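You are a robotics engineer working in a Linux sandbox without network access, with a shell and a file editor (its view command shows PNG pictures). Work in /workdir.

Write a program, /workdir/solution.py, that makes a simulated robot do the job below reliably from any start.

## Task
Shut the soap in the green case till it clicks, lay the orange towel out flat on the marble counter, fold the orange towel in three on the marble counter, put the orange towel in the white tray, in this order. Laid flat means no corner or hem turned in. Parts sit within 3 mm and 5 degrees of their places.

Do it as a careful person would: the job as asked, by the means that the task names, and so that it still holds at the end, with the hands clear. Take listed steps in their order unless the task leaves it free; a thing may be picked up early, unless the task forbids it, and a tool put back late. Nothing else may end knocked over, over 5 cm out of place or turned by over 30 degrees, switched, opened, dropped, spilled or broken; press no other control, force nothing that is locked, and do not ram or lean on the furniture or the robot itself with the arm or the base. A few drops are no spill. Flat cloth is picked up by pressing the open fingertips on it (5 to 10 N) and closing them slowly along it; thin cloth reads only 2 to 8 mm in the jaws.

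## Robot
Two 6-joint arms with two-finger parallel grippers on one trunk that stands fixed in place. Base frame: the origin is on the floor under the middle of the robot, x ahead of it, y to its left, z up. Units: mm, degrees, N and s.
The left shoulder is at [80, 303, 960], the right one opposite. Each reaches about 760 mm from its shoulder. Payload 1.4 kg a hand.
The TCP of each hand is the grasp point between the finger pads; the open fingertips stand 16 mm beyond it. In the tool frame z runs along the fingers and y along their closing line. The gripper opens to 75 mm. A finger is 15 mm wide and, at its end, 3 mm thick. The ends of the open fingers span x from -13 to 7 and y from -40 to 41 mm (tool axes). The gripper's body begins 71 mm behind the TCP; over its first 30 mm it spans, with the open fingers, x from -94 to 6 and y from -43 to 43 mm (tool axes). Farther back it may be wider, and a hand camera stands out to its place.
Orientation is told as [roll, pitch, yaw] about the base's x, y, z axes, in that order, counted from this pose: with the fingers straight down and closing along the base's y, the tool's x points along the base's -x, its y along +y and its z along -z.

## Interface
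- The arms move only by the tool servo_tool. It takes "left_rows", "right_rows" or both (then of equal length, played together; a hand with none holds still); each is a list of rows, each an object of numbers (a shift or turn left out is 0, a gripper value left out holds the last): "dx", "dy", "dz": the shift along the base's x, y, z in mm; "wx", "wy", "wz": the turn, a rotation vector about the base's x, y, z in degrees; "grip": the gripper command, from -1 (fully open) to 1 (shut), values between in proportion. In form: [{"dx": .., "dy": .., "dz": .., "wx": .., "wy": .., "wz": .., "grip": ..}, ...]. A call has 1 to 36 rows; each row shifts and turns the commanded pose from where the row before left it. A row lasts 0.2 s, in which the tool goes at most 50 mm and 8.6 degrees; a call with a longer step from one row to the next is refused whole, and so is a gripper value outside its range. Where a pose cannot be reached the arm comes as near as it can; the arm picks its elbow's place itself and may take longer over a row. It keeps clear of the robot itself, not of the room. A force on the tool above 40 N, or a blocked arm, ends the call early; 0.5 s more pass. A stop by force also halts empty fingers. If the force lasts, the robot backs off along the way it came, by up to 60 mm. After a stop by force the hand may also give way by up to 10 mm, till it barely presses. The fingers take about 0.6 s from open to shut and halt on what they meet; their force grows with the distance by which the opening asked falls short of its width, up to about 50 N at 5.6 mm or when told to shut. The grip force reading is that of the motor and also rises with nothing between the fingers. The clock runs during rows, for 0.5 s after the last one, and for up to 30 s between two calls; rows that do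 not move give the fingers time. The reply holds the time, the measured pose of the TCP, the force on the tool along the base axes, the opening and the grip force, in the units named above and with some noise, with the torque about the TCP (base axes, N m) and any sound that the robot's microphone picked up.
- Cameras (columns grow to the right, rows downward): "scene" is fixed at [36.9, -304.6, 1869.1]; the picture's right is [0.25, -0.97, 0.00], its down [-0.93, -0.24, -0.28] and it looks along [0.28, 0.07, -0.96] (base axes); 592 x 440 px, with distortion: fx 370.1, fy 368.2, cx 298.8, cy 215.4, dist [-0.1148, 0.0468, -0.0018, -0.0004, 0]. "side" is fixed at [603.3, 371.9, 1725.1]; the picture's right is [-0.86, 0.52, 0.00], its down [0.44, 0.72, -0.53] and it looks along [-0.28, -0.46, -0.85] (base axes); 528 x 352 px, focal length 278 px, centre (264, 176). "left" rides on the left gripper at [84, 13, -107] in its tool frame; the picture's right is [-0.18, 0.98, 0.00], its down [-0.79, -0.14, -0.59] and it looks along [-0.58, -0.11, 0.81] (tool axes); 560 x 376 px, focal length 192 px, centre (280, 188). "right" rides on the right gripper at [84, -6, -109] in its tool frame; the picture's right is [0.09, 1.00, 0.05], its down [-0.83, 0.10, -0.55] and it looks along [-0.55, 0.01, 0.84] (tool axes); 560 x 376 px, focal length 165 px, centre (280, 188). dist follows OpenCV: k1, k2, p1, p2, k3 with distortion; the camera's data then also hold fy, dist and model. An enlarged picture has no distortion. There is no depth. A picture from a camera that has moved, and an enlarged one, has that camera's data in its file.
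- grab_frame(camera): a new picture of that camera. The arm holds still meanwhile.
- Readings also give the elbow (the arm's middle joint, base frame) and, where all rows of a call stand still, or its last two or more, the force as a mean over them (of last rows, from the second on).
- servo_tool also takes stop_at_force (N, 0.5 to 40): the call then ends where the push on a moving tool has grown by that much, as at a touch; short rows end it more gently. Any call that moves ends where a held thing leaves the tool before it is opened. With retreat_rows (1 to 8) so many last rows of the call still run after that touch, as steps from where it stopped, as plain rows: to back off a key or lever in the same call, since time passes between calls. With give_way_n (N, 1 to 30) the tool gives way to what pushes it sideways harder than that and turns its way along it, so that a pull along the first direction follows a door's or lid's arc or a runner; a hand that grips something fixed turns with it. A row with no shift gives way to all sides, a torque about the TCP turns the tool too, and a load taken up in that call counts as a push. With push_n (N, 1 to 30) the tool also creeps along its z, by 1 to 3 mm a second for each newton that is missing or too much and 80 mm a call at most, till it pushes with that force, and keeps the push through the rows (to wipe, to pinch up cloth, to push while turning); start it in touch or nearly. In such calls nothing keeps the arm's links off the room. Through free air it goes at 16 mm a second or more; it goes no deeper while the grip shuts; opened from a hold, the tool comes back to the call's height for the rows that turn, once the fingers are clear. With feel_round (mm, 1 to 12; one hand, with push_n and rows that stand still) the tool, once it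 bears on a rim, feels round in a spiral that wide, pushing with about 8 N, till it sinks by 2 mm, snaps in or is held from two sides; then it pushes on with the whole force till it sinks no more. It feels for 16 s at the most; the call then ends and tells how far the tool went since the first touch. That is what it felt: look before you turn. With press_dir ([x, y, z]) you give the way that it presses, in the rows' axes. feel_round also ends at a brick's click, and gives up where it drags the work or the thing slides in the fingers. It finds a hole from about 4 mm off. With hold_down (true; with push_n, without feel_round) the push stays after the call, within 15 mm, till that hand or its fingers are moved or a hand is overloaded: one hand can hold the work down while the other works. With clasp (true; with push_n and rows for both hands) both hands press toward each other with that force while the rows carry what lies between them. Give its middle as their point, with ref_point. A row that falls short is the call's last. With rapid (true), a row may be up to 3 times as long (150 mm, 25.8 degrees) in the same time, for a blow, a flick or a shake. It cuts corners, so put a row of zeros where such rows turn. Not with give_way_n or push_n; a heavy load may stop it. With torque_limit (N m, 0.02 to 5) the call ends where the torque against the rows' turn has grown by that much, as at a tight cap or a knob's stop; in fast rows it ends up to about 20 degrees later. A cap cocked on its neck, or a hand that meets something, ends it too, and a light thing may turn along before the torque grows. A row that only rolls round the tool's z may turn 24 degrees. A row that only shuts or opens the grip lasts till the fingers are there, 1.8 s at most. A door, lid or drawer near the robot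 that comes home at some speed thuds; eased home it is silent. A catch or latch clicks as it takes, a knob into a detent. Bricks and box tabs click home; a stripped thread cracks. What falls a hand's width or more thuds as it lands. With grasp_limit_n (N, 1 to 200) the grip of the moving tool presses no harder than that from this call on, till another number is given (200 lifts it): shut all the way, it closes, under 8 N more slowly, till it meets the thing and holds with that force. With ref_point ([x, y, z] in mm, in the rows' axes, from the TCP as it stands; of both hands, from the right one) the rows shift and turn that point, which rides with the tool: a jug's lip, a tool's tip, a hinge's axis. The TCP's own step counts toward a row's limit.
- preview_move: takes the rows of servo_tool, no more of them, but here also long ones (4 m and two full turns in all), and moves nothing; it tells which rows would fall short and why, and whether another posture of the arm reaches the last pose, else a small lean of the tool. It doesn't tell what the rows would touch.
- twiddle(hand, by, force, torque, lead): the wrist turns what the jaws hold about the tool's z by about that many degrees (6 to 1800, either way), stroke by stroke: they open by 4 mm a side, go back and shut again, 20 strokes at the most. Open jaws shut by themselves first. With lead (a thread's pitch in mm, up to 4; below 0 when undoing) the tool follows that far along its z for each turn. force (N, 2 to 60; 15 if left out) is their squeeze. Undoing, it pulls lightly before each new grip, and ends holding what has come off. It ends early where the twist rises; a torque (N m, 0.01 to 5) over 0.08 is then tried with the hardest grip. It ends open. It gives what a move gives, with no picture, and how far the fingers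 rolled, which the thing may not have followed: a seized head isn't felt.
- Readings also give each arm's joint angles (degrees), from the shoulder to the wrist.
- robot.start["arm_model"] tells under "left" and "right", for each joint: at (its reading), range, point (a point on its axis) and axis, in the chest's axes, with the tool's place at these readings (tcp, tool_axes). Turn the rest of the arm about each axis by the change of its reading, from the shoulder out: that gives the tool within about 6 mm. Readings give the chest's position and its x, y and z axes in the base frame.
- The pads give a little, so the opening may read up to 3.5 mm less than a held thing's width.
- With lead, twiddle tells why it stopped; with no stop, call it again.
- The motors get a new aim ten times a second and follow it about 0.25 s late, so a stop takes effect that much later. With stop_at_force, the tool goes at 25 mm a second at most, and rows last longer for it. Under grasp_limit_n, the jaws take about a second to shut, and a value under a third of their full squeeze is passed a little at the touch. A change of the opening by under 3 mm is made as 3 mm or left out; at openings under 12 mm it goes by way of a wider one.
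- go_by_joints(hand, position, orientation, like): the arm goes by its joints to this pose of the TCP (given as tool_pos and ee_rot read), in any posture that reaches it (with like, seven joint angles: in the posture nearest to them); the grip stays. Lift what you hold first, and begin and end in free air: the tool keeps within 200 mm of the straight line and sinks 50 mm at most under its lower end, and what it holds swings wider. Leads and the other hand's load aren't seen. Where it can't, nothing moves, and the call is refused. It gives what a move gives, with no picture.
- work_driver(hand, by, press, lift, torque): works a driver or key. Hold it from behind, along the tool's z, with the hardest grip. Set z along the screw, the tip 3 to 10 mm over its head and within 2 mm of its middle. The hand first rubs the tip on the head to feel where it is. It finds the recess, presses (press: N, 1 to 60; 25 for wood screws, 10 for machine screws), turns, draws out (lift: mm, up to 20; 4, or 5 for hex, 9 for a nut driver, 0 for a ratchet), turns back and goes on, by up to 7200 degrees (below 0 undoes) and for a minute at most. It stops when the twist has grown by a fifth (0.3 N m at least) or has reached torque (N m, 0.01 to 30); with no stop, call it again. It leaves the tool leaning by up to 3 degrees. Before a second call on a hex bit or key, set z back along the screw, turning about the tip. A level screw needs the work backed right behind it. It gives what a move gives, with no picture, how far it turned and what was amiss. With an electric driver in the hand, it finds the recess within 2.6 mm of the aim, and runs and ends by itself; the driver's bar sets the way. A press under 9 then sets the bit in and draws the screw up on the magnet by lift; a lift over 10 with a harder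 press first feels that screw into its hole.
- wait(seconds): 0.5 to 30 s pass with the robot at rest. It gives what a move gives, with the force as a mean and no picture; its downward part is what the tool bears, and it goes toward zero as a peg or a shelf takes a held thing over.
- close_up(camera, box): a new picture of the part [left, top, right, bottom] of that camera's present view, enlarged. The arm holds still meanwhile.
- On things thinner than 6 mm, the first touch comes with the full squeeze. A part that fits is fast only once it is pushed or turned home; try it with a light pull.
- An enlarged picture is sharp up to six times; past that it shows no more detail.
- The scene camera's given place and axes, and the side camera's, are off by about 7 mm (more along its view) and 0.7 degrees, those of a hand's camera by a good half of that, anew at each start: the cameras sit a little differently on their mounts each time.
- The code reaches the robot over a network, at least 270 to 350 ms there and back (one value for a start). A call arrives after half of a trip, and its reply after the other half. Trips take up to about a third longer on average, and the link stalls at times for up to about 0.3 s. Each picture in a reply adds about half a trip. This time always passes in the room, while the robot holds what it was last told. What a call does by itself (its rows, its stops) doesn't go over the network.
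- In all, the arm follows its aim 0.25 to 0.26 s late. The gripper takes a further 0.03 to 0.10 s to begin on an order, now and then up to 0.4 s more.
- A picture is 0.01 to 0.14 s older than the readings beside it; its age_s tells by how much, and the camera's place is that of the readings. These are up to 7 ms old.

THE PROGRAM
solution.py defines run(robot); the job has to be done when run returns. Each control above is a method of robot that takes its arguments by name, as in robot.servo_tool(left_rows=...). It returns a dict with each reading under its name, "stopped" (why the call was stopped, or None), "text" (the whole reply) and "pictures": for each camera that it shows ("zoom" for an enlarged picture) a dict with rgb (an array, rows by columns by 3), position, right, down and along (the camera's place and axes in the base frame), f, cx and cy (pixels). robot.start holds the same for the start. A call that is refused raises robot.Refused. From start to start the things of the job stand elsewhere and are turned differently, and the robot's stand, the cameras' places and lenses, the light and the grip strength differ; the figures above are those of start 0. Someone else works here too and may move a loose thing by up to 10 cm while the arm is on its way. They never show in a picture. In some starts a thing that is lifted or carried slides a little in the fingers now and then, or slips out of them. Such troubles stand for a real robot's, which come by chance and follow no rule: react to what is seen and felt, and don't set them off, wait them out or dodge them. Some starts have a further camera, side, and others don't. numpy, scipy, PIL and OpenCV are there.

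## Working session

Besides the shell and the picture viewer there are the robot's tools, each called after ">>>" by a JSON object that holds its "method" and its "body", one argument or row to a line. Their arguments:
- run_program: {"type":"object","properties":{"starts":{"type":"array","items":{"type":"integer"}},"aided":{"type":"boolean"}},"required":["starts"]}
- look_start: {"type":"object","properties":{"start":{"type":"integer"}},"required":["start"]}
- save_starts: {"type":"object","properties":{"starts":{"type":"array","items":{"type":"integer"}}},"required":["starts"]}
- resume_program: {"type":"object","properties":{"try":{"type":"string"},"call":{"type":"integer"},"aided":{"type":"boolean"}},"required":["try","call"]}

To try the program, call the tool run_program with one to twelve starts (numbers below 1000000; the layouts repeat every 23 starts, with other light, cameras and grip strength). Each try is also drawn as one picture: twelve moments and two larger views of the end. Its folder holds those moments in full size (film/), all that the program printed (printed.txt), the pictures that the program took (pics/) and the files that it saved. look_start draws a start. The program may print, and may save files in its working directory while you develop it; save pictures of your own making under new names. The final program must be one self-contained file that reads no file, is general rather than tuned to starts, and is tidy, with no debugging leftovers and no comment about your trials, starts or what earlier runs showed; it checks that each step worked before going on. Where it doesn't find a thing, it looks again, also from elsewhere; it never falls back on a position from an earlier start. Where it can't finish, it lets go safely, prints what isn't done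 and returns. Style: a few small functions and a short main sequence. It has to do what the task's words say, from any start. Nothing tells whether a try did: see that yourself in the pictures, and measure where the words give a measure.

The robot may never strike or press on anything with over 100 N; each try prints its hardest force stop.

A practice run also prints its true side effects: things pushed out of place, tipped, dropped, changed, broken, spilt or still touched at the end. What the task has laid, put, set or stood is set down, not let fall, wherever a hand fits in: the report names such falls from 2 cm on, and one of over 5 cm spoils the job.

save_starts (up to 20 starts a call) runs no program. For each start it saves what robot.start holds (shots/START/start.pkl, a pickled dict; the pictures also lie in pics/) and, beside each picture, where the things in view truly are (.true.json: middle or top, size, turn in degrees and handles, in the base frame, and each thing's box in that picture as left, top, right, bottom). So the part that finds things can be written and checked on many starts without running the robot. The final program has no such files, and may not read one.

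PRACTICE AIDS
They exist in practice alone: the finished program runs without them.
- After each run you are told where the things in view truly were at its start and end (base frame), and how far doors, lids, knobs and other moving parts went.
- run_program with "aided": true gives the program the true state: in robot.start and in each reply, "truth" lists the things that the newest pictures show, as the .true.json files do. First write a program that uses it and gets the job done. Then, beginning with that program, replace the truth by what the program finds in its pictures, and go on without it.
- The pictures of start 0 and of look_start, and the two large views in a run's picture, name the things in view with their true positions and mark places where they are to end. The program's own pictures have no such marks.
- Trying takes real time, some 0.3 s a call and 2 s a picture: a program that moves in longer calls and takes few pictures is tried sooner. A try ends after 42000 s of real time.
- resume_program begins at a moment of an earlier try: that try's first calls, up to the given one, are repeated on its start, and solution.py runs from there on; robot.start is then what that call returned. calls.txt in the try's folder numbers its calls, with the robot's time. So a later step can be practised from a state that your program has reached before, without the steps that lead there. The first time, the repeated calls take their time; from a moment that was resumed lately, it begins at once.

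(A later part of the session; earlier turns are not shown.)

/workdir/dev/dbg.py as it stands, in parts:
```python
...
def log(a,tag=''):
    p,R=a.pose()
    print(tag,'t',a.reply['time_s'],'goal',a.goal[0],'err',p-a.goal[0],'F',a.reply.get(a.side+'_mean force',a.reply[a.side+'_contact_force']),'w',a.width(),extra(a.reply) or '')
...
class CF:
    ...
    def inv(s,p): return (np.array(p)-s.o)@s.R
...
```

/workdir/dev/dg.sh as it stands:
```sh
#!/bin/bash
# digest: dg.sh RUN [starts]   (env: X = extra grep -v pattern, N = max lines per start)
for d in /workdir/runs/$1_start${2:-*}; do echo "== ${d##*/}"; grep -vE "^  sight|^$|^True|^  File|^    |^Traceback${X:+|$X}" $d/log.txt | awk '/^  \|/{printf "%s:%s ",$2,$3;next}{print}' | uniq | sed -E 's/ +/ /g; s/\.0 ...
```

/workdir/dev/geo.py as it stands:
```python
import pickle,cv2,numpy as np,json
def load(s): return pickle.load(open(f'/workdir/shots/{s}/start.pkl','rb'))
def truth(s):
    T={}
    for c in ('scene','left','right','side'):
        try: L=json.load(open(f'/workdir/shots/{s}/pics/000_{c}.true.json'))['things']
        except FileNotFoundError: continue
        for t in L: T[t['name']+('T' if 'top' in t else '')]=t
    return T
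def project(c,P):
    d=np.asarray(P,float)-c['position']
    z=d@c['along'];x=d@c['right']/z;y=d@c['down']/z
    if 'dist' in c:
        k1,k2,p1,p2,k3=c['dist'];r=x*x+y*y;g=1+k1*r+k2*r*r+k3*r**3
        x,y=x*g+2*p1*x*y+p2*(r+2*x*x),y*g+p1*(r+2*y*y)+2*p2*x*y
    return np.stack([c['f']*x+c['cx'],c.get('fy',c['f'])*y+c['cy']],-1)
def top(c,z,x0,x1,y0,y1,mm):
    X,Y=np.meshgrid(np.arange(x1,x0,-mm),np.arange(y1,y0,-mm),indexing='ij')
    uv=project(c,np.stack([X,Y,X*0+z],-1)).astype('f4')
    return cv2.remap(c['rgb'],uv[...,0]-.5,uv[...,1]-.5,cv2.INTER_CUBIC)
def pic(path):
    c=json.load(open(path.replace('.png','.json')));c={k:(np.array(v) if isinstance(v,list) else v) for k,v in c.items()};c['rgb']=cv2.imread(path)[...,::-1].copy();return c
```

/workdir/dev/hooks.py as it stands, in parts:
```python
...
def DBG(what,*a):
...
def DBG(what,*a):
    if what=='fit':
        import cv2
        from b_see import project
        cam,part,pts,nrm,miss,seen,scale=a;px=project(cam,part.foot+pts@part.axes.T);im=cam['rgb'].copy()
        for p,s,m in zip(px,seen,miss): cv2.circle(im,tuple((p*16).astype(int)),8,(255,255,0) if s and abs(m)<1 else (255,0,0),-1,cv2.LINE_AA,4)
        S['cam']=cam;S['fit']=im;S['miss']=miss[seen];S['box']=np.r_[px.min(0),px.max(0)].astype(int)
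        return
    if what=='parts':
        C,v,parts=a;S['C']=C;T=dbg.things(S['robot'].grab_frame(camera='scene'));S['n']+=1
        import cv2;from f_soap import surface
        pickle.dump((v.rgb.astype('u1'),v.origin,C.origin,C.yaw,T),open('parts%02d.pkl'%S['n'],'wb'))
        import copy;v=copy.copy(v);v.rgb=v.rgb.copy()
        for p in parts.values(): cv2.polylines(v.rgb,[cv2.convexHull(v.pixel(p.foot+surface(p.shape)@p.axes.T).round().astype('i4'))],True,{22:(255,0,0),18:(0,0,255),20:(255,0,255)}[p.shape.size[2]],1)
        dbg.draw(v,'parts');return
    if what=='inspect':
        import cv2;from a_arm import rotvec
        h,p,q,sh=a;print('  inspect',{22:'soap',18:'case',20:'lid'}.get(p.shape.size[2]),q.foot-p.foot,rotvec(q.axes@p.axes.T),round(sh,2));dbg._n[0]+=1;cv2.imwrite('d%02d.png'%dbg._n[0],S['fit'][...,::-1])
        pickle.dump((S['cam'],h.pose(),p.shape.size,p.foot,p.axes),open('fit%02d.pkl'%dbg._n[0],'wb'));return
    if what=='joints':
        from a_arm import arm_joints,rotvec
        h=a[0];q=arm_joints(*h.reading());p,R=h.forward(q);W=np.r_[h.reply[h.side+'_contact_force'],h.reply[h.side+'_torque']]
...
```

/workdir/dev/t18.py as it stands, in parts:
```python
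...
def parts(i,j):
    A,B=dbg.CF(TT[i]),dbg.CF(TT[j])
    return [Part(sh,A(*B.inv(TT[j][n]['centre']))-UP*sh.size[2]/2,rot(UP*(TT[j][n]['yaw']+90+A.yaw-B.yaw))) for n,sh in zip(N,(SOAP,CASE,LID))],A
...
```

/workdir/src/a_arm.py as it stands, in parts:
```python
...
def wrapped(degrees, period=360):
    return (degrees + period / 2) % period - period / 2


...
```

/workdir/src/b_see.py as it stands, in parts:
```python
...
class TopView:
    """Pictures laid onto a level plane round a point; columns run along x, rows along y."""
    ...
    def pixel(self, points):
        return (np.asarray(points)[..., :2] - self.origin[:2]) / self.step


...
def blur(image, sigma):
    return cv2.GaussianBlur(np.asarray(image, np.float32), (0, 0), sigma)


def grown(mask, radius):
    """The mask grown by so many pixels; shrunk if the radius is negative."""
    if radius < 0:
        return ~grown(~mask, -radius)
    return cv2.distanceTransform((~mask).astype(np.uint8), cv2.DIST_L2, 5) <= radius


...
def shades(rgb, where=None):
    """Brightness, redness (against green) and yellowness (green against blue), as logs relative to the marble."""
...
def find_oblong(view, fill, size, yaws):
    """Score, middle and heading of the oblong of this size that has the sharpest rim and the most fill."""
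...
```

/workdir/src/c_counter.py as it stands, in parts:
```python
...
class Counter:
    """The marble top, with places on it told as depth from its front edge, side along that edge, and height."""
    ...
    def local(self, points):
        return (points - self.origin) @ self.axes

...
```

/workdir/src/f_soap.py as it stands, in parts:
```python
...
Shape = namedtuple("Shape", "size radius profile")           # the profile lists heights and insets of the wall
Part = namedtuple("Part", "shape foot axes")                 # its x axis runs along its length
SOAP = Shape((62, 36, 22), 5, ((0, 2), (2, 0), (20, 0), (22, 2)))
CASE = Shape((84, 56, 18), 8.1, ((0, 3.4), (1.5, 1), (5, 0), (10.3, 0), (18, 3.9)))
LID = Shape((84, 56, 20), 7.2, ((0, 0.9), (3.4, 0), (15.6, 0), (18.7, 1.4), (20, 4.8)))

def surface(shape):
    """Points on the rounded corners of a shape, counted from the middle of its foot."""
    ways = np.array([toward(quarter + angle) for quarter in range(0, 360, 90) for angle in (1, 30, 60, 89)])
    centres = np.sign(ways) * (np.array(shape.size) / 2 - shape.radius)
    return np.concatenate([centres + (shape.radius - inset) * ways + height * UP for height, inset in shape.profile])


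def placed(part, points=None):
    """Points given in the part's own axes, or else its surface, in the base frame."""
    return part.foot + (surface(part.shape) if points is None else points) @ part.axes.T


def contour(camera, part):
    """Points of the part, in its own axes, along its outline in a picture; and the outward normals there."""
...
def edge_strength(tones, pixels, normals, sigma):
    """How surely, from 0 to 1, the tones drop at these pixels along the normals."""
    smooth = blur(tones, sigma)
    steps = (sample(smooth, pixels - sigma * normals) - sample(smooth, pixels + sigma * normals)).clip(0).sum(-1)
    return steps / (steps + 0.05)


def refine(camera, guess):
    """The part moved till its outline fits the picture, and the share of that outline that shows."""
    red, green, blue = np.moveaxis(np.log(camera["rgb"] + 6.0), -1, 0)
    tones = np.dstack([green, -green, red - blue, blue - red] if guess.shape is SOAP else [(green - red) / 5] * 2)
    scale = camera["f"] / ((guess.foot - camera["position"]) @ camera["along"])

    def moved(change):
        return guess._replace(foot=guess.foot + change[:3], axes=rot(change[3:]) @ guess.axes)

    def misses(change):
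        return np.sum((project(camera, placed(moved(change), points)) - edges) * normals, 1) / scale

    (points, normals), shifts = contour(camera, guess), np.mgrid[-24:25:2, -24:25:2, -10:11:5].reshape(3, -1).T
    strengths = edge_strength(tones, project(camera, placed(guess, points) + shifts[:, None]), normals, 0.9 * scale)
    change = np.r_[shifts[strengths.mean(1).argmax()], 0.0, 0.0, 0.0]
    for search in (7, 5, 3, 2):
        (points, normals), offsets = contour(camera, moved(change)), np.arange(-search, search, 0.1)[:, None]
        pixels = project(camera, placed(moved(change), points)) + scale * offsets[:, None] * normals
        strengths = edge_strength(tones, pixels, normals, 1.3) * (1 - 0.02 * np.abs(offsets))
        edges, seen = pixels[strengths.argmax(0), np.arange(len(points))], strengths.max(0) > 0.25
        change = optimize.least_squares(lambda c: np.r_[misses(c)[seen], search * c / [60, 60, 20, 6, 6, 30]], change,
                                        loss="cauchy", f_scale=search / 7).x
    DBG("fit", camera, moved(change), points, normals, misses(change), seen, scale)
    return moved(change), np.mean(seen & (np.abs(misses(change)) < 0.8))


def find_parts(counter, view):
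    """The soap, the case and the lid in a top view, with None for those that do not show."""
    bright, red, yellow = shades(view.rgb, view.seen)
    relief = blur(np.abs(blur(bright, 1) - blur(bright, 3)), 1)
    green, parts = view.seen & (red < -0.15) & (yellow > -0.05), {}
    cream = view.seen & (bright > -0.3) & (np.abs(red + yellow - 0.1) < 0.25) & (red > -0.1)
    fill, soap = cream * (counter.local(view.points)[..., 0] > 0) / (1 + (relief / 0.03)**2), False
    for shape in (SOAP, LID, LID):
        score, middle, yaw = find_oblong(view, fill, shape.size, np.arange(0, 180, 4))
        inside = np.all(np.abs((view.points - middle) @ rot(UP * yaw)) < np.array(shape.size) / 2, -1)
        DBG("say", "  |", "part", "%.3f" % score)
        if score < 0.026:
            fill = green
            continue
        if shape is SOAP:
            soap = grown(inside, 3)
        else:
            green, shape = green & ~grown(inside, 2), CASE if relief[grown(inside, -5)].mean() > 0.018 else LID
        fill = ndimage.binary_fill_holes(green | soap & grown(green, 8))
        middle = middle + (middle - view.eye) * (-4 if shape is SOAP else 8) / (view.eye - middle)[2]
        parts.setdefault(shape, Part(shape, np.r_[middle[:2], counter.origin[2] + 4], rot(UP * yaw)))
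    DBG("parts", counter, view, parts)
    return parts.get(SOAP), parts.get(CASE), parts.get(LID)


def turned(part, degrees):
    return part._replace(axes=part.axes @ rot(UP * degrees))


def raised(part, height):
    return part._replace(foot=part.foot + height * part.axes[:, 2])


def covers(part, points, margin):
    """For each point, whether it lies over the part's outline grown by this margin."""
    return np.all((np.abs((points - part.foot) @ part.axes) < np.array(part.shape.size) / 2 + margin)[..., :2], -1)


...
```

>>> {"method": "run_program", "body": {
  "starts": [22,26,11,5],
  "aided": true
}}

```text
start 22: the program ran to its end; ended at 1316 s after 955 calls; force stops 0; side effects: none; picture: runs/042_start22/film.png
truly, at the start (base frame, mm): green soap case middle [554.0, 258.0, 786.0], turned -15.0 degrees; small soap cake middle [458.0, 219.0, 788.0], turned 10.0 degrees; soap case lid middle [633.0, 237.0, 787.0], turned -172.0 degrees; orange towel middle [494.0, -276.0, 791.0], its own corners [[464.0, -183.0, 774.0], [573.0, -285.0, 774.0], [614.0, -290.0, 813.0], [386.0, -339.0, 775.0]], 32% lying open; marble counter top [550.0, 270.0, 771.0], turned -96.0 degrees; white tray top [578.0, 439.0, 775.0], turned -10.0 degrees; white tray middle [578.0, 439.0, 784.0], turned -10.0 degrees; tablet counting tray middle [652.0, -124.0, 776.0], turned -65.0 degrees; soap board middle [553.0, 255.0, 774.0], turned -9.0 degrees
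truly, at the end (base frame, mm): green soap case middle [508.0, 269.0, 786.0], turned -43.0 degrees; small soap cake middle [508.0, 272.0, 793.0], turned 138.0 degrees; soap case lid middle [600.0, 224.0, 787.0], turned -142.0 degrees; orange towel middle [494.0, -276.0, 791.0], its own corners [[464.0, -183.0, 774.0], [573.0, -285.0, 774.0], [614.0, -290.0, 813.0], [386.0, -339.0, 775.0]], 32% lying open; marble counter top [550.0, 270.0, 771.0], turned -96.0 degrees; white tray top [578.0, 439.0, 775.0], turned -10.0 degrees; soap board middle [555.0, 254.0, 774.0], turned -9.0 degrees; tablet crusher middle [783.0, 109.0, 804.0], turned -26.0 degrees; white tray middle [578.0, 439.0, 784.0], turned -10.0 degrees; crusher lever middle [816.0, 174.0, 915.0], turned to 80.0 degrees (shut 0.0, open 80.0); right hearing aid middle [859.0, 273.0, 780.0], turned -139.0 degrees; hearing aid dish middle [877.0, 289.0, 778.0], turned -139.0 degrees; comb middle [788.0, 446.0, 774.0], turned -88.0 degrees; left hearing aid middle [894.0, 304.0, 780.0], turned -139.0 degrees; top hearing drawer middle [559.0, 53.0, 589.0], slid to 0.0 (shut 0.0, open 380.0); rechargeable battery middle [908.0, 162.0, 796.0], turned -6.0 degrees
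truly, parts that move: top hearing drawer slides from 0 (shut) to 380 (open) mm: 0 at the start, 0 to 0 on the way, 0 at the end; sunday lid turns from 0 (shut) to 115 (open) degrees: -0 at the start, -0 to -0 on the way, -0 at the end; crusher lever turns from 0 (shut) to 80 (open) degrees: 80 at the start, 80 to 80 on the way, 80 at the end; monday lid turns from 0 (shut) to 115 (open) degrees: -0 at the start, -0 to -0 on the way, -0 at the end; tuesday lid turns from 0 (shut) to 115 (open) degrees: -0 at the start, -0 to -0 on the way, -0 at the end; wednesday lid turns from 0 (shut) to 115 (open) degrees: -0 at the start, -0 to -0 on the way, -0 at the end; thursday lid turns from 0 (shut) to 115 (open) degrees: -0 at the start, -0 to -0 on the way, -0 at the end; top tablet drawer slides from 0 (shut) to 380 (open) mm: 0 at the start, 0 to 0 on the way, 0 at the end
None  Failed('the lid does not click shut')

start 26: the program ran to its end; ended at 141 s after 59 calls; force stops 0; side effects: soap case is still touched; picture: runs/042_start26/film.png
truly, at the start (base frame, mm): green soap case middle [582.0, 154.0, 783.0], turned -36.0 degrees; small soap cake middle [515.0, 191.0, 785.0], turned 5.0 degrees; soap case lid middle [709.0, 212.0, 784.0], turned -63.0 degrees; orange towel middle [640.0, -401.0, 787.0], its own corners [[590.0, -318.0, 771.0], [720.0, -393.0, 771.0], [801.0, -382.0, 774.0], [552.0, -485.0, 774.0]], 32% lying open; marble counter top [581.0, 205.0, 768.0], turned -87.0 degrees; white tray top [592.0, 387.0, 772.0], turned 1.0 degrees; white tray middle [592.0, 387.0, 781.0], turned 1.0 degrees
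truly, at the end (base frame, mm): green soap case middle [114.0, 546.0, 991.0], turned 79.0 degrees; small soap cake middle [114.0, 552.0, 996.0], turned 79.0 degrees; soap case lid middle [709.0, 212.0, 784.0], turned -63.0 degrees; orange towel middle [640.0, -401.0, 787.0], its own corners [[590.0, -318.0, 771.0], [720.0, -393.0, 771.0], [801.0, -382.0, 774.0], [552.0, -485.0, 774.0]], 32% lying open; marble counter top [581.0, 205.0, 768.0], turned -87.0 degrees; white tray top [592.0, 387.0, 772.0], turned 1.0 degrees
truly, parts that move: top hearing drawer slides from 0 (shut) to 380 (open) mm: 0 at the start, 0 to 0 on the way, 0 at the end; crusher lever turns from 0 (shut) to 80 (open) degrees: 80 at the start, 80 to 80 on the way, 80 at the end; sunday lid turns from 0 (shut) to 115 (open) degrees: -0 at the start, -0 to -0 on the way, -0 at the end; monday lid turns from 0 (shut) to 115 (open) degrees: -0 at the start, -0 to -0 on the way, -0 at the end; tuesday lid turns from 0 (shut) to 115 (open) degrees: -0 at the start, -0 to -0 on the way, -0 at the end; wednesday lid turns from 0 (shut) to 115 (open) degrees: -0 at the start, -0 to -0 on the way, -0 at the end; thursday lid turns from 0 (shut) to 115 (open) degrees: -0 at the start, -0 to -0 on the way, -0 at the end; friday lid turns from 0 (shut) to 115 (open) degrees: -0 at the start, -0 to -0 on the way, -0 at the end
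None  Failed('the soap, its case or its lid is not in sight')

start 11: the program ran to its end; ended at 694 s after 490 calls; force stops 1, the hardest at 44 N; side effects: none; picture: runs/042_start11/film.png
truly, at the start (base frame, mm): green soap case middle [370.0, 134.0, 772.0], turned -100.0 degrees; small soap cake middle [291.0, 73.0, 773.0], turned -21.0 degrees; soap case lid middle [484.0, 92.0, 772.0], turned 112.0 degrees; orange towel middle [355.0, -433.0, 775.0], its own corners [[333.0, -338.0, 759.0], [433.0, -447.0, 759.0], [507.0, -483.0, 764.0], [218.0, -488.0, 762.0]], 35% lying open; marble counter top [395.0, 137.0, 757.0], turned -93.0 degrees; white tray top [432.0, 288.0, 760.0], turned -1.0 degrees; white tray middle [432.0, 288.0, 769.0], turned -1.0 degrees; tablet counting tray middle [520.0, -236.0, 761.0], turned -122.0 degrees; tablet middle [527.0, -187.0, 763.0], turned -32.0 degrees; medicine cup middle [518.0, -399.0, 777.0], turned -3.0 degrees; medicine cup middle [588.0, -402.0, 777.0], turned -3.0 degrees; blue face flannel middle [586.0, 519.0, 762.0], its own corners [[552.0, 431.0, 759.0], [553.0, 433.0, 765.0], [547.0, 600.0, 765.0], [543.0, 600.0, 759.0]], 56% lying open; wednesday lid middle [644.0, -244.0, 780.0], turned to -0.0 degrees (shut 0.0, open 115.0); thursday lid middle [643.0, -272.0, 780.0], turned to -0.0 degrees (shut 0.0, open 115.0); tuesday lid middle [645.0, -216.0, 780.0], turned to -0.0 degrees (shut 0.0, open 115.0); friday lid middle [641.0, -300.0, 780.0], turned to -0.0 degrees (shut 0.0, open 115.0)
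truly, at the end (base frame, mm): green soap case middle [359.0, 156.0, 769.0], turned -96.0 degrees; small soap cake middle [359.0, 160.0, 775.0], turned -95.0 degrees; soap case lid middle [359.0, 158.0, 782.0], turned 84.0 degrees; orange towel middle [355.0, -433.0, 775.0], its own corners [[333.0, -338.0, 759.0], [433.0, -447.0, 759.0], [507.0, -483.0, 764.0], [218.0, -488.0, 762.0]], 35% lying open; marble counter top [395.0, 137.0, 757.0], turned -93.0 degrees; white tray top [433.0, 296.0, 760.0], turned -2.0 degrees; soap board middle [384.0, 80.0, 759.0], turned -7.0 degrees; white tray middle [433.0, 296.0, 769.0], turned -2.0 degrees; crusher lever middle [635.0, 33.0, 901.0], turned to 80.0 degrees (shut 0.0, open 80.0); comb middle [611.0, 328.0, 759.0], turned -95.0 degrees; tablet crusher middle [607.0, -35.0, 789.0], turned -22.0 degrees; grey face flannel middle [351.0, -646.0, 762.0], its own corners [[452.0, -690.0, 759.0], [451.0, -688.0, 765.0], [253.0, -689.0, 765.0], [253.0, -693.0, 759.0]], 55% lying open; left hearing aid middle [711.0, 177.0, 765.0], turned -51.0 degrees; hearing aid dish middle [725.0, 159.0, 763.0], turned -51.0 degrees; toothbrush middle [691.0, 335.0, 765.0], turned -89.0 degrees; right hearing aid middle [739.0, 141.0, 765.0], turned -51.0 degrees
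truly, parts that move: wednesday lid turns from 0 (shut) to 115 (open) degrees: -0 at the start, -0 to -0 on the way, -0 at the end; thursday lid turns from 0 (shut) to 115 (open) degrees: -0 at the start, -0 to -0 on the way, -0 at the end; tuesday lid turns from 0 (shut) to 115 (open) degrees: -0 at the start, -0 to -0 on the way, -0 at the end; friday lid turns from 0 (shut) to 115 (open) degrees: -0 at the start, -0 to -0 on the way, -0 at the end; top hearing drawer slides from 0 (shut) to 380 (open) mm: 0 at the start, 0 to 0 on the way, 0 at the end; crusher lever turns from 0 (shut) to 80 (open) degrees: 80 at the start, 80 to 80 on the way, 80 at the end; sunday lid turns from 0 (shut) to 115 (open) degrees: -0 at the start, -0 to -0 on the way, -0 at the end; monday lid turns from 0 (shut) to 115 (open) degrees: -0 at the start, -0 to -0 on the way, -0 at the end
None

start 5: the program ran to its end; ended at 635 s after 341 calls; force stops 0; side effects: none; picture: runs/042_start5/film.png
truly, at the start (base frame, mm): green soap case middle [463.0, 137.0, 782.0], turned 6.0 degrees; small soap cake middle [373.0, 161.0, 783.0], turned -124.0 degrees; soap case lid middle [558.0, 140.0, 782.0], turned -164.0 degrees; orange towel middle [446.0, -393.0, 785.0], its own corners [[384.0, -315.0, 769.0], [524.0, -375.0, 769.0], [597.0, -343.0, 774.0], [364.0, -482.0, 772.0]], 33% lying open; marble counter top [483.0, 144.0, 766.0], turned -92.0 degrees; white tray top [509.0, 324.0, 770.0], turned -4.0 degrees; white tray middle [509.0, 324.0, 779.0], turned -4.0 degrees; tablet counting tray middle [615.0, -221.0, 771.0], turned -46.0 degrees; soap board middle [478.0, 122.0, 769.0], turned -5.0 degrees; tablet middle [632.0, -267.0, 773.0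], turned 44.0 degrees; tablet middle [660.0, -239.0, 773.0], turned 44.0 degrees; medicine cup middle [608.0, -392.0, 787.0], turned -2.0 degrees
truly, at the end (base frame, mm): green soap case middle [472.0, 137.0, 782.0], turned 14.0 degrees; small soap cake middle [469.0, 140.0, 788.0], turned -167.0 degrees; soap case lid middle [496.0, 134.0, 795.0], turned 174.0 degrees; orange towel middle [446.0, -393.0, 785.0], its own corners [[384.0, -315.0, 769.0], [524.0, -375.0, 769.0], [597.0, -343.0, 774.0], [364.0, -482.0, 772.0]], 33% lying open; marble counter top [483.0, 144.0, 766.0], turned -92.0 degrees; white tray top [509.0, 324.0, 770.0], turned -4.0 degrees; soap board middle [480.0, 122.0, 769.0], turned -5.0 degrees; white tray middle [509.0, 324.0, 779.0], turned -4.0 degrees; crusher lever middle [698.0, 88.0, 911.0], turned to 80.0 degrees (shut 0.0, open 80.0); tablet crusher middle [713.0, 16.0, 799.0], turned 12.0 degrees; comb middle [707.0, 325.0, 769.0], turned -96.0 degrees; right hearing aid middle [800.0, 136.0, 775.0], turned -120.0 degrees; top hearing drawer middle [470.0, -71.0, 584.0], slid to 35.8 (shut 0.0, open 380.0); hearing aid dish middle [811.0, 156.0, 773.0], turned -120.0 degrees; left hearing aid middle [823.0, 176.0, 775.0], turned -120.0 degrees; toothbrush middle [777.0, 375.0, 775.0], turned -99.0 degrees
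truly, parts that move: top hearing drawer slides from 0 (shut) to 380 (open) mm: 35.8 at the start, 35.8 to 35.8 on the way, 35.8 at the end; crusher lever turns from 0 (shut) to 80 (open) degrees: 80 at the start, 80 to 80 on the way, 80 at the end; thursday lid turns from 0 (shut) to 115 (open) degrees: -0 at the start, -0 to -0 on the way, -0 at the end; wednesday lid turns from 0 (shut) to 115 (open) degrees: -0 at the start, -0 to -0 on the way, -0 at the end; top tablet drawer slides from 0 (shut) to 380 (open) mm: 0 at the start, 0 to 0 on the way, 0 at the end
None  Failed('the lid does not click shut')
```

```bash
cd /workdir && X='^plan|^w ' N=9 dev/dg.sh 042 26; X='^plan|^w ' N=26 dev/dg.sh 042 11 | sed -E 's/F \[[^]]*\]//; s/case \(.*//; s/cake \[[^]]*\] -?[0-9]+ [0-9]+ lid/lid/'; X='^plan|^w ' N=26 dev/dg.sh 042 5| sed -E 's/F \[[^]]*\]//; s/case \(.*//; s/cake \[[^]]*\] -?[0-9]+ [0-9]+ lid/lid/'
```

```text
== 042_start26
part:0.044 part:0.052 part:0.051 inspect soap [5.3 2.1 -2.6] [-0.8 7.8 -1.2] 1
 inspect case [4.3 -2.6 -2.2] [0.2 0.2 -1.8] 1
 inspect soap [2.2 -1.2 2.8] [2.6 4.8 -0.3] 0.89
 8 err [-1.6 -0.2 -1.7] F [2.6 -0.2 -3.8] cake [-1.8 2.4 18 ] 1 5 case ([582 154 783] 0)
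 down err [-2.9 0.2 -2.8] F [6.1 -0.6 2.4] cake [-1.5 3.8 10 ] 1 5 case ([582 154 783] 0)
 free err [-2.5 -0.4 -1.7] F [-2.3 1.8 -3.6] cake [0.5 2.8 7 ] -1 0 case ([581 151 831] 0)
part:0.021 part:0.051 part:0.001 part:0.024 part:0.050 part:0.004 part:0.021 part:0.051 part:0.012 a_arm.Failed: the soap its case or its lid is not in sight
== 042_start11
part:0.045 part:0.051 part:0.051 inspect soap [1.1 3.9 -1.8] [-1.2 0.3 0.8] 1
stopped: stopped in row 4 (left hand): the held thing left the tool; the commanded p []
 free err [-1.6 0.9 -0.8]  
part:0.045 part:0.051 part:0.051 inspect soap [1 4.1 -1 ] [-0.9 0.1 1.7] 0.98
 no sight None
 inspect case [-0.4 1.5 0.3] [3.3 -0.5 2.3] 0.97
 inspect soap [1.4 -2 1.1] [-0.3 0.3 -0 ] 0.87
 8 err [-0.5 -0.2 -0.8]  cake [-4.9 -0.9 21 ] 0 3 
 down err [-0.6 -0.4 6.5]  cake [-4.9 -0.9 22 ] 0 3 
 no sight None
 inspect case [0.1 0.8 0.3] [-0.2 -0.1 -0 ] 0.97
 inspect soap [-0.3 0.6 -0.2] [0 0.2 -0.1] 0.83
 8 err [0.2 -0.5 -0.6]  cake [-3.9 -0.7 21 ] 0 3 
 down err [-0.2 -0 0.5]  cake [-5.1 0.1 15 ] 0 3 
 free err [-0.8 1.8 3.1]  cake [-5.1 0.1 6 ] -1 0 
part:0.039 part:0.052 part:0.051 inspect lid [1.4 -0.3 1 ] [-1.1 2.5 -2.2] 0.97
 no sight None
 inspect case [0.8 3.5 -0.2] [2.9 -0.7 1.8] 0.87
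 inspect lid [1.3 -1.4 3.6] [1.1 2.4 -0.3] 0.89
 8 err [1.1 -0.4 0.1]  lid [-3 -0.5 20 ] 1 4 
 down err [1 -0.5 11.1]  lid [-2.8 -1.5 19 ] 1 4 
 no sight None
 inspect case [0.6 1.3 -0.1] [-0.2 -0.3 0.7] 0.98
 inspect lid [0.4 -0 0 ] [0 0.1 -0.1] 0.89
 8 err [1.3 0.6 -0.4]  lid [-2 -0.3 19 ] 1 4 
 down err [1.5 0.9 11.2]  lid [-2.8 -1.5 19 ] 1 4 
== 042_start5
part:0.033 part:0.055 part:0.054 inspect soap [2.2 0.5 -2.5] [0.7 1.7 1.2] 0.98
 inspect case [5 2.5 -3.1] [-0.3 -0.4 -1.3] 1
 inspect soap [-0.3 0.2 0.6] [1.1 0 -0.1] 0.9
 8 err [-2.3 2.6 -1.3]  cake [0.3 3 18 ] 0 3 
 down err [-4.1 2.5 -0.8]  cake [0.4 4 12 ] 0 3 
 free err [-0.4 2 -2.2]  cake [0.1 1 6 ] -1 0 
part:0.034 part:0.054 part:0.054 inspect lid [0.9 -2.4 1 ] [2.9 -0.7 0.6] 0.87
stopped: stopped in row 4 (left hand): the held thing left the tool; the commanded p []
 free err [-0.4 -0.5 -1.1]  cake [0.1 1 6 ] -1 0 
part:0.034 part:0.054 part:0.054 inspect lid [1.9 -3.2 0.9] [2.9 -0 -1.5] 0.91
 no sight 41
 inspect case [-2.2 -1.6 -0.3] [-0.8 -0.5 -1.6] 1
 inspect lid [-0.4 1.3 1.1] [-0.6 0 0.2] 0.95
 8 err [-2.2 1.6 -0.6]  lid [-0.7 3.1 21 ] 0 1 
 down err [-0.4 0.9 10.1]  lid [-0.9 1.1 19 ] 0 1 
 no sight 42
 inspect case [0.1 0.1 0 ] [-0.2 -0.2 -0 ] 1
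 inspect lid [-0.3 0.3 0.4] [1.2 0.3 -0 ] 0.94
 8 err [0 0 -1.2]  lid [-1.9 1.2 20 ] 0 1 
 down err [0.7 -1.4 7.4]  lid [-3 0.3 16 ] 0 4 
 free err [-1.1 0.3 -0.9]  lid [-2 0.2 16 ] 0 4 
 30 err [-4.5 -0.5 -2.7]  lid [-3 0.3 16 ] 0 4 
 end err [0.5 -1.2 2 ]  lid [-3 0.3 16 ] 0 4 
part:0.021 part:0.056 part:0.000 inspect lid [-1.2 5.1 3.8] [-7 -4.4 1.6] 0.63
 free err [-0.1 3 -4.4]  cake [2.7 2.4 6 ] 2 0 
part:0.035 part:0.053 part:0.052 inspect lid [-0.8 -2.5 1.2] [-0.5 -0 1.7] 0.91
```

```bash
cd /workdir && python3 - <<'E'
p='src/f_soap.py';s=open(p).read()
a=s.index('def refine');b=s.index('def find_parts')
s=s[:a]+'''def refine(camera, guess):
    """The part slid and turned on its foot till its outline fits the picture, and the share of it that shows."""
    red, green, blue = np.moveaxis(np.log(camera["rgb"] + 6.0), -1, 0)
    tones = np.dstack([green, -green, red - blue, blue - red] if guess.shape is SOAP else [(green - red) / 5] * 2)
    scale = camera["f"] / ((guess.foot - camera["position"]) @ camera["along"])

    def moved(change):
        return turned(shifted(guess, change[0], change[1], 0), change[2])

    def misses(change):
        return np.sum((project(camera, placed(moved(change), points)) - edges) * normals, 1) / scale

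    (points, normals), shifts = contour(camera, guess), np.mgrid[-24:25:1.5, -24:25:1.5, :1].reshape(3, -1).T
    strengths = edge_strength(tones, project(camera, placed(guess, points + shifts[:, None])), normals, 0.9 * scale)
    change = shifts[strengths.mean(1).argmax()]
    for search in (6, 4, 2.5):
        (points, normals), offsets = contour(camera, moved(change)), np.arange(-search, search, 0.1)[:, None]
        pixels = project(camera, placed(moved(change), points)) + scale * offsets[:, None] * normals
        strengths = edge_strength(tones, pixels, normals, 1.3) * (1 - 0.02 * np.abs(offsets))
        edges, seen = pixels[strengths.argmax(0), np.arange(len(points))], strengths.max(0) > 0.25
        change = optimize.least_squares(lambda c: misses(c) * seen, change, loss="cauchy", f_scale=search / 3).x
    DBG("fit", camera, moved(change), points, normals, misses(change), seen, scale)
    return moved(change), np.mean(seen & (np.abs(misses(change)) < 1.3))


'''+s[b:]
s=s.replace('''def raised(part, height):
    return part._replace(foot=part.foot + height * part.axes[:, 2])
''','''def shifted(part, *shift):
    return part._replace(foot=placed(part, np.array(shift)))


def raised(part, height):
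    return shifted(part, 0, 0, height)
''')
s=s.replace('''        parts.setdefault(shape, Part(shape, np.r_[middle[:2], counter.origin[2] + 4], rot(UP * yaw)))''','''        on_board = min(4 * np.mean((red + yellow)[grown(inside, 14) & ~grown(inside, 6)] > 0.3), 1)
        parts.setdefault(shape, Part(shape, np.r_[middle[:2], counter.origin[2] + BOARD * on_board], rot(UP * yaw)))''')
s=s.replace('''

def surface(shape)''','''BOARD = 6.0                                                  # thickness of the wooden board that they lie on


def surface(shape)''',1)
open(p,'w').write(s)
E
cat > dev/t23.py <<'E'
import sys,glob,pickle; sys.path[:0]=['/workdir/dev','/workdir/src']
from f_soap import *
import dbg,f_soap
f_soap.DBG=lambda *a:0
for f in sorted(glob.glob('/workdir/runs/*/parts01.pkl'))[-13:]+sorted(glob.glob('/workdir/runs/042_start11/parts*.pkl'))[-2:]:
    rgb,o,co,cy,T=pickle.load(open(f,'rb'));h=len(rgb)/2;v=TopView(o+[h,h,0],h,1);v.rgb=rgb.astype('f4');v.seen=rgb.any(-1);v.eye=np.array([37,-305,1869.])
    class C: origin=co;local=staticmethod(lambda p:(p-co)@rot(UP*cy))
    P=find_parts(C,v);print(f[14:-4],[p and round(p.foot[2]-co[2],1) for p in P],[T[n]['foot_top_z'][0]-T['marble counterT']['top'][2] for n in('small soap cake','green soap case','soap case lid') if n in T])
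E
python3 dev/t23.py | sed 's/np.float64//g'; python3 - <<'E'
import sys; sys.path[:0]=['/workdir/dev']
from geo import truth
from collections import Counter
print(Counter(truth(s)[n]['foot_top_z'][0]-truth(s)['marble counterT']['top'][2] for s in range(60) for n in('small soap cake','green soap case','soap case lid') if n in truth(s)))
E
```

```text
038_start11/parts01 [(6.0), (6.0), (6.0)] [5.0, 5.0, 5.0]
038_start20/parts01 [(6.0), (6.0), (6.0)] [6.0, 6.0, 6.0]
038_start5/parts01 [(6.0), (6.0), (6.0)] [6.0, 6.0, 6.0]
039_start15/parts01 [(6.0), (6.0), (6.0)] [6.0, 6.0, 0.0]
039_start22/parts01 [(6.0), (6.0), (6.0)] [6.0, 6.0, 6.0]
039_start26/parts01 [None, None, None] [6.0, 6.0, 6.0]
041_start22/parts01 [(6.0), (6.0), (6.0)] [6.0, 6.0, 6.0]
041_start26/parts01 [(6.0), (6.0), (6.0)] [6.0, 6.0, 6.0]
041_start27/parts01 [(6.0), (6.0), (6.0)] [6.0, 6.0, 6.0]
042_start11/parts01 [(6.0), (6.0), (6.0)] [5.0, 5.0, 5.0]
042_start22/parts01 [(6.0), (6.0), (6.0)] [6.0, 6.0, 6.0]
042_start26/parts01 [(6.0), (6.0), (6.0)] [6.0, 6.0, 6.0]
042_start5/parts01 [(6.0), (6.0), (6.0)] [6.0, 6.0, 6.0]
042_start11/parts08 [(0.2), (6.0), (6.0)] [5.0, -1.0, 5.0]
042_start11/parts09 [(0.2), (6.0), (6.0)] [5.0, -1.0, 5.0]
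Counter({6.0: 141, 5.0: 19, 0.0: 18, -1.0: 2})
```

```bash
cd /workdir && python3 - <<'E'
p='src/f_soap.py';s=open(p).read()
a=s.index('def find_parts');b=s.index('def turned')
s=s[:a]+'''def find_part(view, fill, shape, level):
    """The part of this shape, standing at this level, that fits a top view best; or None. And the pixels it takes."""
    score, middle, yaw = find_oblong(view, fill, shape.size, np.arange(0, 180, 4))
    part, rim = Part(shape, middle, rot(UP * yaw)), level + 0.7 * shape.size[2]
    foot = middle + (middle - view.eye) * (middle[2] - rim) / (view.eye - middle)[2]
    DBG("say", "  |", "part", "%.3f" % score)
    if score < 0.026:
        return None, np.zeros_like(view.seen)
    return part._replace(foot=np.r_[foot[:2], level]), covers(part, view.points, 0)


def find_parts(counter, view):
    """The soap, the case and the lid in a top view, with None for those that do not show."""
    bright, red, yellow = shades(view.rgb, view.seen)
    relief, level = blur(np.abs(blur(bright, 1) - blur(bright, 3)), 1), counter.origin[2]
    over = view.seen & (counter.local(view.points)[..., 0] > 0)
    green = over & (red < -0.15) & (yellow > -0.05)
    cream = over & (bright > -0.3) & (np.abs(red + yellow - 0.1) < 0.25) & (red > -0.1)
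    board, _ = find_part(view, over & (red + yellow > 0.3) | green, BOARD, level)
    soap, soapy = find_part(view, cream / (1 + (relief / 0.03)**2), SOAP, level + 8)
    parts = {SOAP: soap}
    for _ in range(2):
        part, inside = find_part(view, ndimage.binary_fill_holes(green | grown(soapy, 3) & grown(green, 8)), LID, level + 4)
        if part:
            shape, green = CASE if relief[grown(inside, -5)].mean() > 0.018 else LID, green & ~grown(inside, 2)
            parts.setdefault(shape, part._replace(shape=shape))
    for part in filter(None, parts.values()):
        part.foot[2] = level + BOARD.size[2] * (overlap(part, board) if board else 1)
    DBG("parts", counter, view, parts, board)
    return parts[SOAP], parts.get(CASE), parts.get(LID)


def overlap(part, board):
    """How fully, from 0 to 1, the board bears the part."""
    points = np.mgrid[-5:6, -5:6, :1].reshape(3, -1).T / 11 * part.shape.size
    return min(2 * covers(board, placed(part, points), 0).mean(), 1)


'''+s[b:]
s=s.replace("BOARD = 6.0                                                  # thickness of the wooden board that they lie on","BOARD = Shape((240, 110, 6), 5, ((0, 0), (6, 0)))")
open(p,'w').write(s)
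p='dev/hooks.py';s=open(p).read()
s=s.replace("C,v,parts=a;","C,v,parts,board=a;").replace("for p in parts.values(): cv2.poly","for p in filter(None,[board,*parts.values()]): cv2.poly").replace("20:(255,0,255)}","20:(255,0,255),6:(0,0,0)}")
open(p,'w').write(s)
E
python3 - <<'E'
s=open('/workdir/dev/t23.py').read()
s=s.replace("f_soap.DBG=lambda *a:0","f_soap.DBG=lambda *a:a[0]=='say' and print(a[3],end=' ')").replace("v.eye=np.array([37,-305,1869.])","v.eye=np.array(__import__('json').load(open(sorted(glob.glob(f[:-11]+'pics/*scene.json'))[0]))['position'])")
open('/workdir/dev/t23.py','w').write(s)
E
python3 dev/t23.py | sed 's/np.float64//g'
```

```text
0.023 0.045 0.053 0.051 038_start11/parts01 [(6.0), (6.0), (6.0)] [5.0, 5.0, 5.0]
0.024 0.044 0.054 0.049 038_start20/parts01 [(6.0), (6.0), (6.0)] [6.0, 6.0, 6.0]
0.031 0.033 0.055 0.054 038_start5/parts01 [(6.0), (6.0), (6.0)] [6.0, 6.0, 6.0]
0.026 0.041 0.050 0.049 039_start15/parts01 [(6.0), (6.0), (6.0)] [6.0, 6.0, 0.0]
0.026 0.045 0.055 0.054 039_start22/parts01 [(6.0), (6.0), (6.0)] [6.0, 6.0, 6.0]
0.017 0.024 0.001 0.001 039_start26/parts01 [None, None, None] [6.0, 6.0, 6.0]
0.026 0.046 0.055 0.053 041_start22/parts01 [(6.0), (6.0), (6.0)] [6.0, 6.0, 6.0]
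0.028 0.044 0.052 0.051 041_start26/parts01 [(6.0), (6.0), (5.9)] [6.0, 6.0, 6.0]
0.036 0.040 0.057 0.055 041_start27/parts01 [(6.0), (6.0), (6.0)] [6.0, 6.0, 6.0]
0.023 0.045 0.051 0.051 042_start11/parts01 [(6.0), (6.0), (6.0)] [5.0, 5.0, 5.0]
0.026 0.046 0.055 0.054 042_start22/parts01 [(6.0), (6.0), (6.0)] [6.0, 6.0, 6.0]
0.028 0.044 0.052 0.051 042_start26/parts01 [(6.0), (6.0), (5.9)] [6.0, 6.0, 6.0]
0.030 0.033 0.055 0.054 042_start5/parts01 [(6.0), (6.0), (6.0)] [6.0, 6.0, 6.0]
0.023 0.033 0.051 0.030 042_start11/parts08 [(6.0), (6.0), (6.0)] [5.0, -1.0, 5.0]
0.023 0.032 0.052 0.031 042_start11/parts09 [(6.0), (6.0), (6.0)] [5.0, -1.0, 5.0]
```

```bash
cd /workdir && sed -i 's/    if score < 0.026:/    if score < (0.015 if shape is BOARD else 0.026):/' src/f_soap.py && python3 - <<'E'
s=open('/workdir/dev/t23.py').read()
s=s.replace("f_soap.DBG=lambda *a:a[0]=='say' and print(a[3],end=' ')","""ims=[]
def D(w,*a):
    if w=='parts':
        C,v,parts,board=a;im=v.rgb.astype('u1')
        for p in filter(None,[board,*parts.values()]):
            q=placed(p);q=q+(v.eye-q)*((v.origin[2]-q[:,2])/(v.eye[2]-q[:,2]))[:,None];cv2.polylines(im,[cv2.convexHull(v.pixel(q).round().astype('i4'))],True,{22:(255,0,0),18:(0,0,255),20:(255,0,255),6:(0,0,0)}[p.shape.size[2]],1)
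        ims.append(im[130:330,50:400,::-1])
f_soap.DBG=D""")+"cv2.imwrite('/workdir/v/a.png',np.vstack([np.hstack([ims[i] for i in r]) for r in ((0,1,3),(7,8,13))]))\n"
open('/workdir/dev/t23.py','w').write(s)
E
python3 dev/t23.py | sed 's/np.float64//g' | grep -v '(6.0), (6.0), (6.0)\] \[[56].0, [56].0, [56]'
```

```text
039_start15/parts01 [(0.0), (6.0), (6.0)] [6.0, 6.0, 0.0]
039_start26/parts01 [None, None, None] [6.0, 6.0, 6.0]
041_start26/parts01 [(6.0), (6.0), (5.9)] [6.0, 6.0, 6.0]
042_start26/parts01 [(6.0), (6.0), (5.9)] [6.0, 6.0, 6.0]
042_start11/parts08 [(0.0), (3.3), (6.0)] [5.0, -1.0, 5.0]
042_start11/parts09 [(0.0), (3.3), (6.0)] [5.0, -1.0, 5.0]
```

View /workdir/v/a.png

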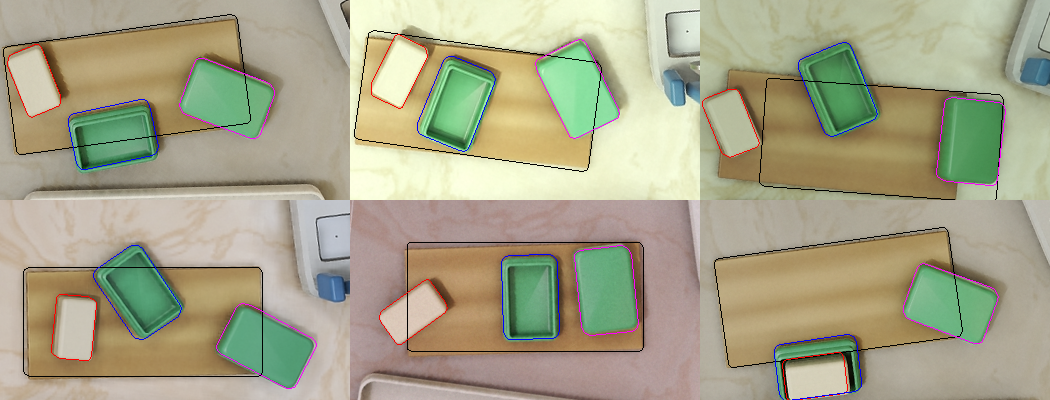

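```bash
cd /workdir && python3 - <<'E'
import sys; sys.path[:0]=['/workdir/dev','/workdir/src']
from geo import truth
from f_soap import *
import dbg
B={}
for s in range(60):
    T=truth(s)
    if 'soap board' in T: A=dbg.CF(T);B[s%23]=(A.inv(T['soap board']['centre']),T['soap board']['yaw']-A.yaw)
for s in range(60):
    T=truth(s);A=dbg.CF(T);o=[]
    for n,sh in zip(('small soap cake','green soap case','soap case lid'),(SOAP,CASE,LID)):
        if n not in T: continue
        t=T[n];f=-1
        if s%23 in B:
            b=Part(BOARD,B[s%23][0],rot(UP*B[s%23][1]));p=Part(sh,A.inv(t['centre']),rot(UP*(t['yaw']+90-A.yaw)))
            f=covers(b,placed(p,np.mgrid[-10:11,-10:11,:1].reshape(3,-1).T/21*sh.size),0).mean()
        if t['tilt'] or t['foot_top_z'][0]-A.o[2]<3 or (s<23 and 0<=f<.7): o.append('%s f%.2f z%d t%d'%(n[-4:],f,t['centre'][2]-sh.size[2]/2-A.o[2],t['tilt']))
    if o and s<30: print(s,*o,sep=' | ')
print(np.percentile([np.r_[b[0][:2],wrapped(b[1],180)] for b in B.values()],[0,50,100],axis=0))
E
```

```text
0 | cake f0.68 z6 t0 |  lid f0.27 z4 t6
1 | cake f0.59 z6 t0 |  lid f0.47 z4 t6
3 |  lid f0.51 z6 t0
4 | cake f0.63 z6 t0
6 | cake f0.30 z5 t9 | case f0.45 z6 t7
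7 | cake f0.57 z6 t0 |  lid f0.65 z6 t0
8 | cake f0.55 z6 t0 |  lid f0.55 z6 t0
9 | case f0.62 z6 t0
10 | cake f0.50 z6 t0
11 | case f0.62 z6 t0
12 | cake f0.39 z6 t0
14 | cake f0.61 z6 t0 |  lid f0.36 z4 t6
15 | cake f0.69 z6 t0 | case f0.63 z6 t0 |  lid f0.38 z6 t11
16 |  lid f0.34 z4 t6
17 |  lid f0.64 z5 t0
18 | cake f0.37 z6 t0 |  lid f0.51 z6 t0
19 | case f0.02 z3 t4
22 | cake f0.58 z6 t0
23 |  lid f0.27 z4 t6
24 |  lid f0.46 z5 t6
29 | cake f0.30 z5 t9 | case f0.46 z5 t7
[[-11.7 -53.6 -15. ]
 [ -0.5 -18.2  -4. ]
 [ 28.6  -0.9  10. ]]
```

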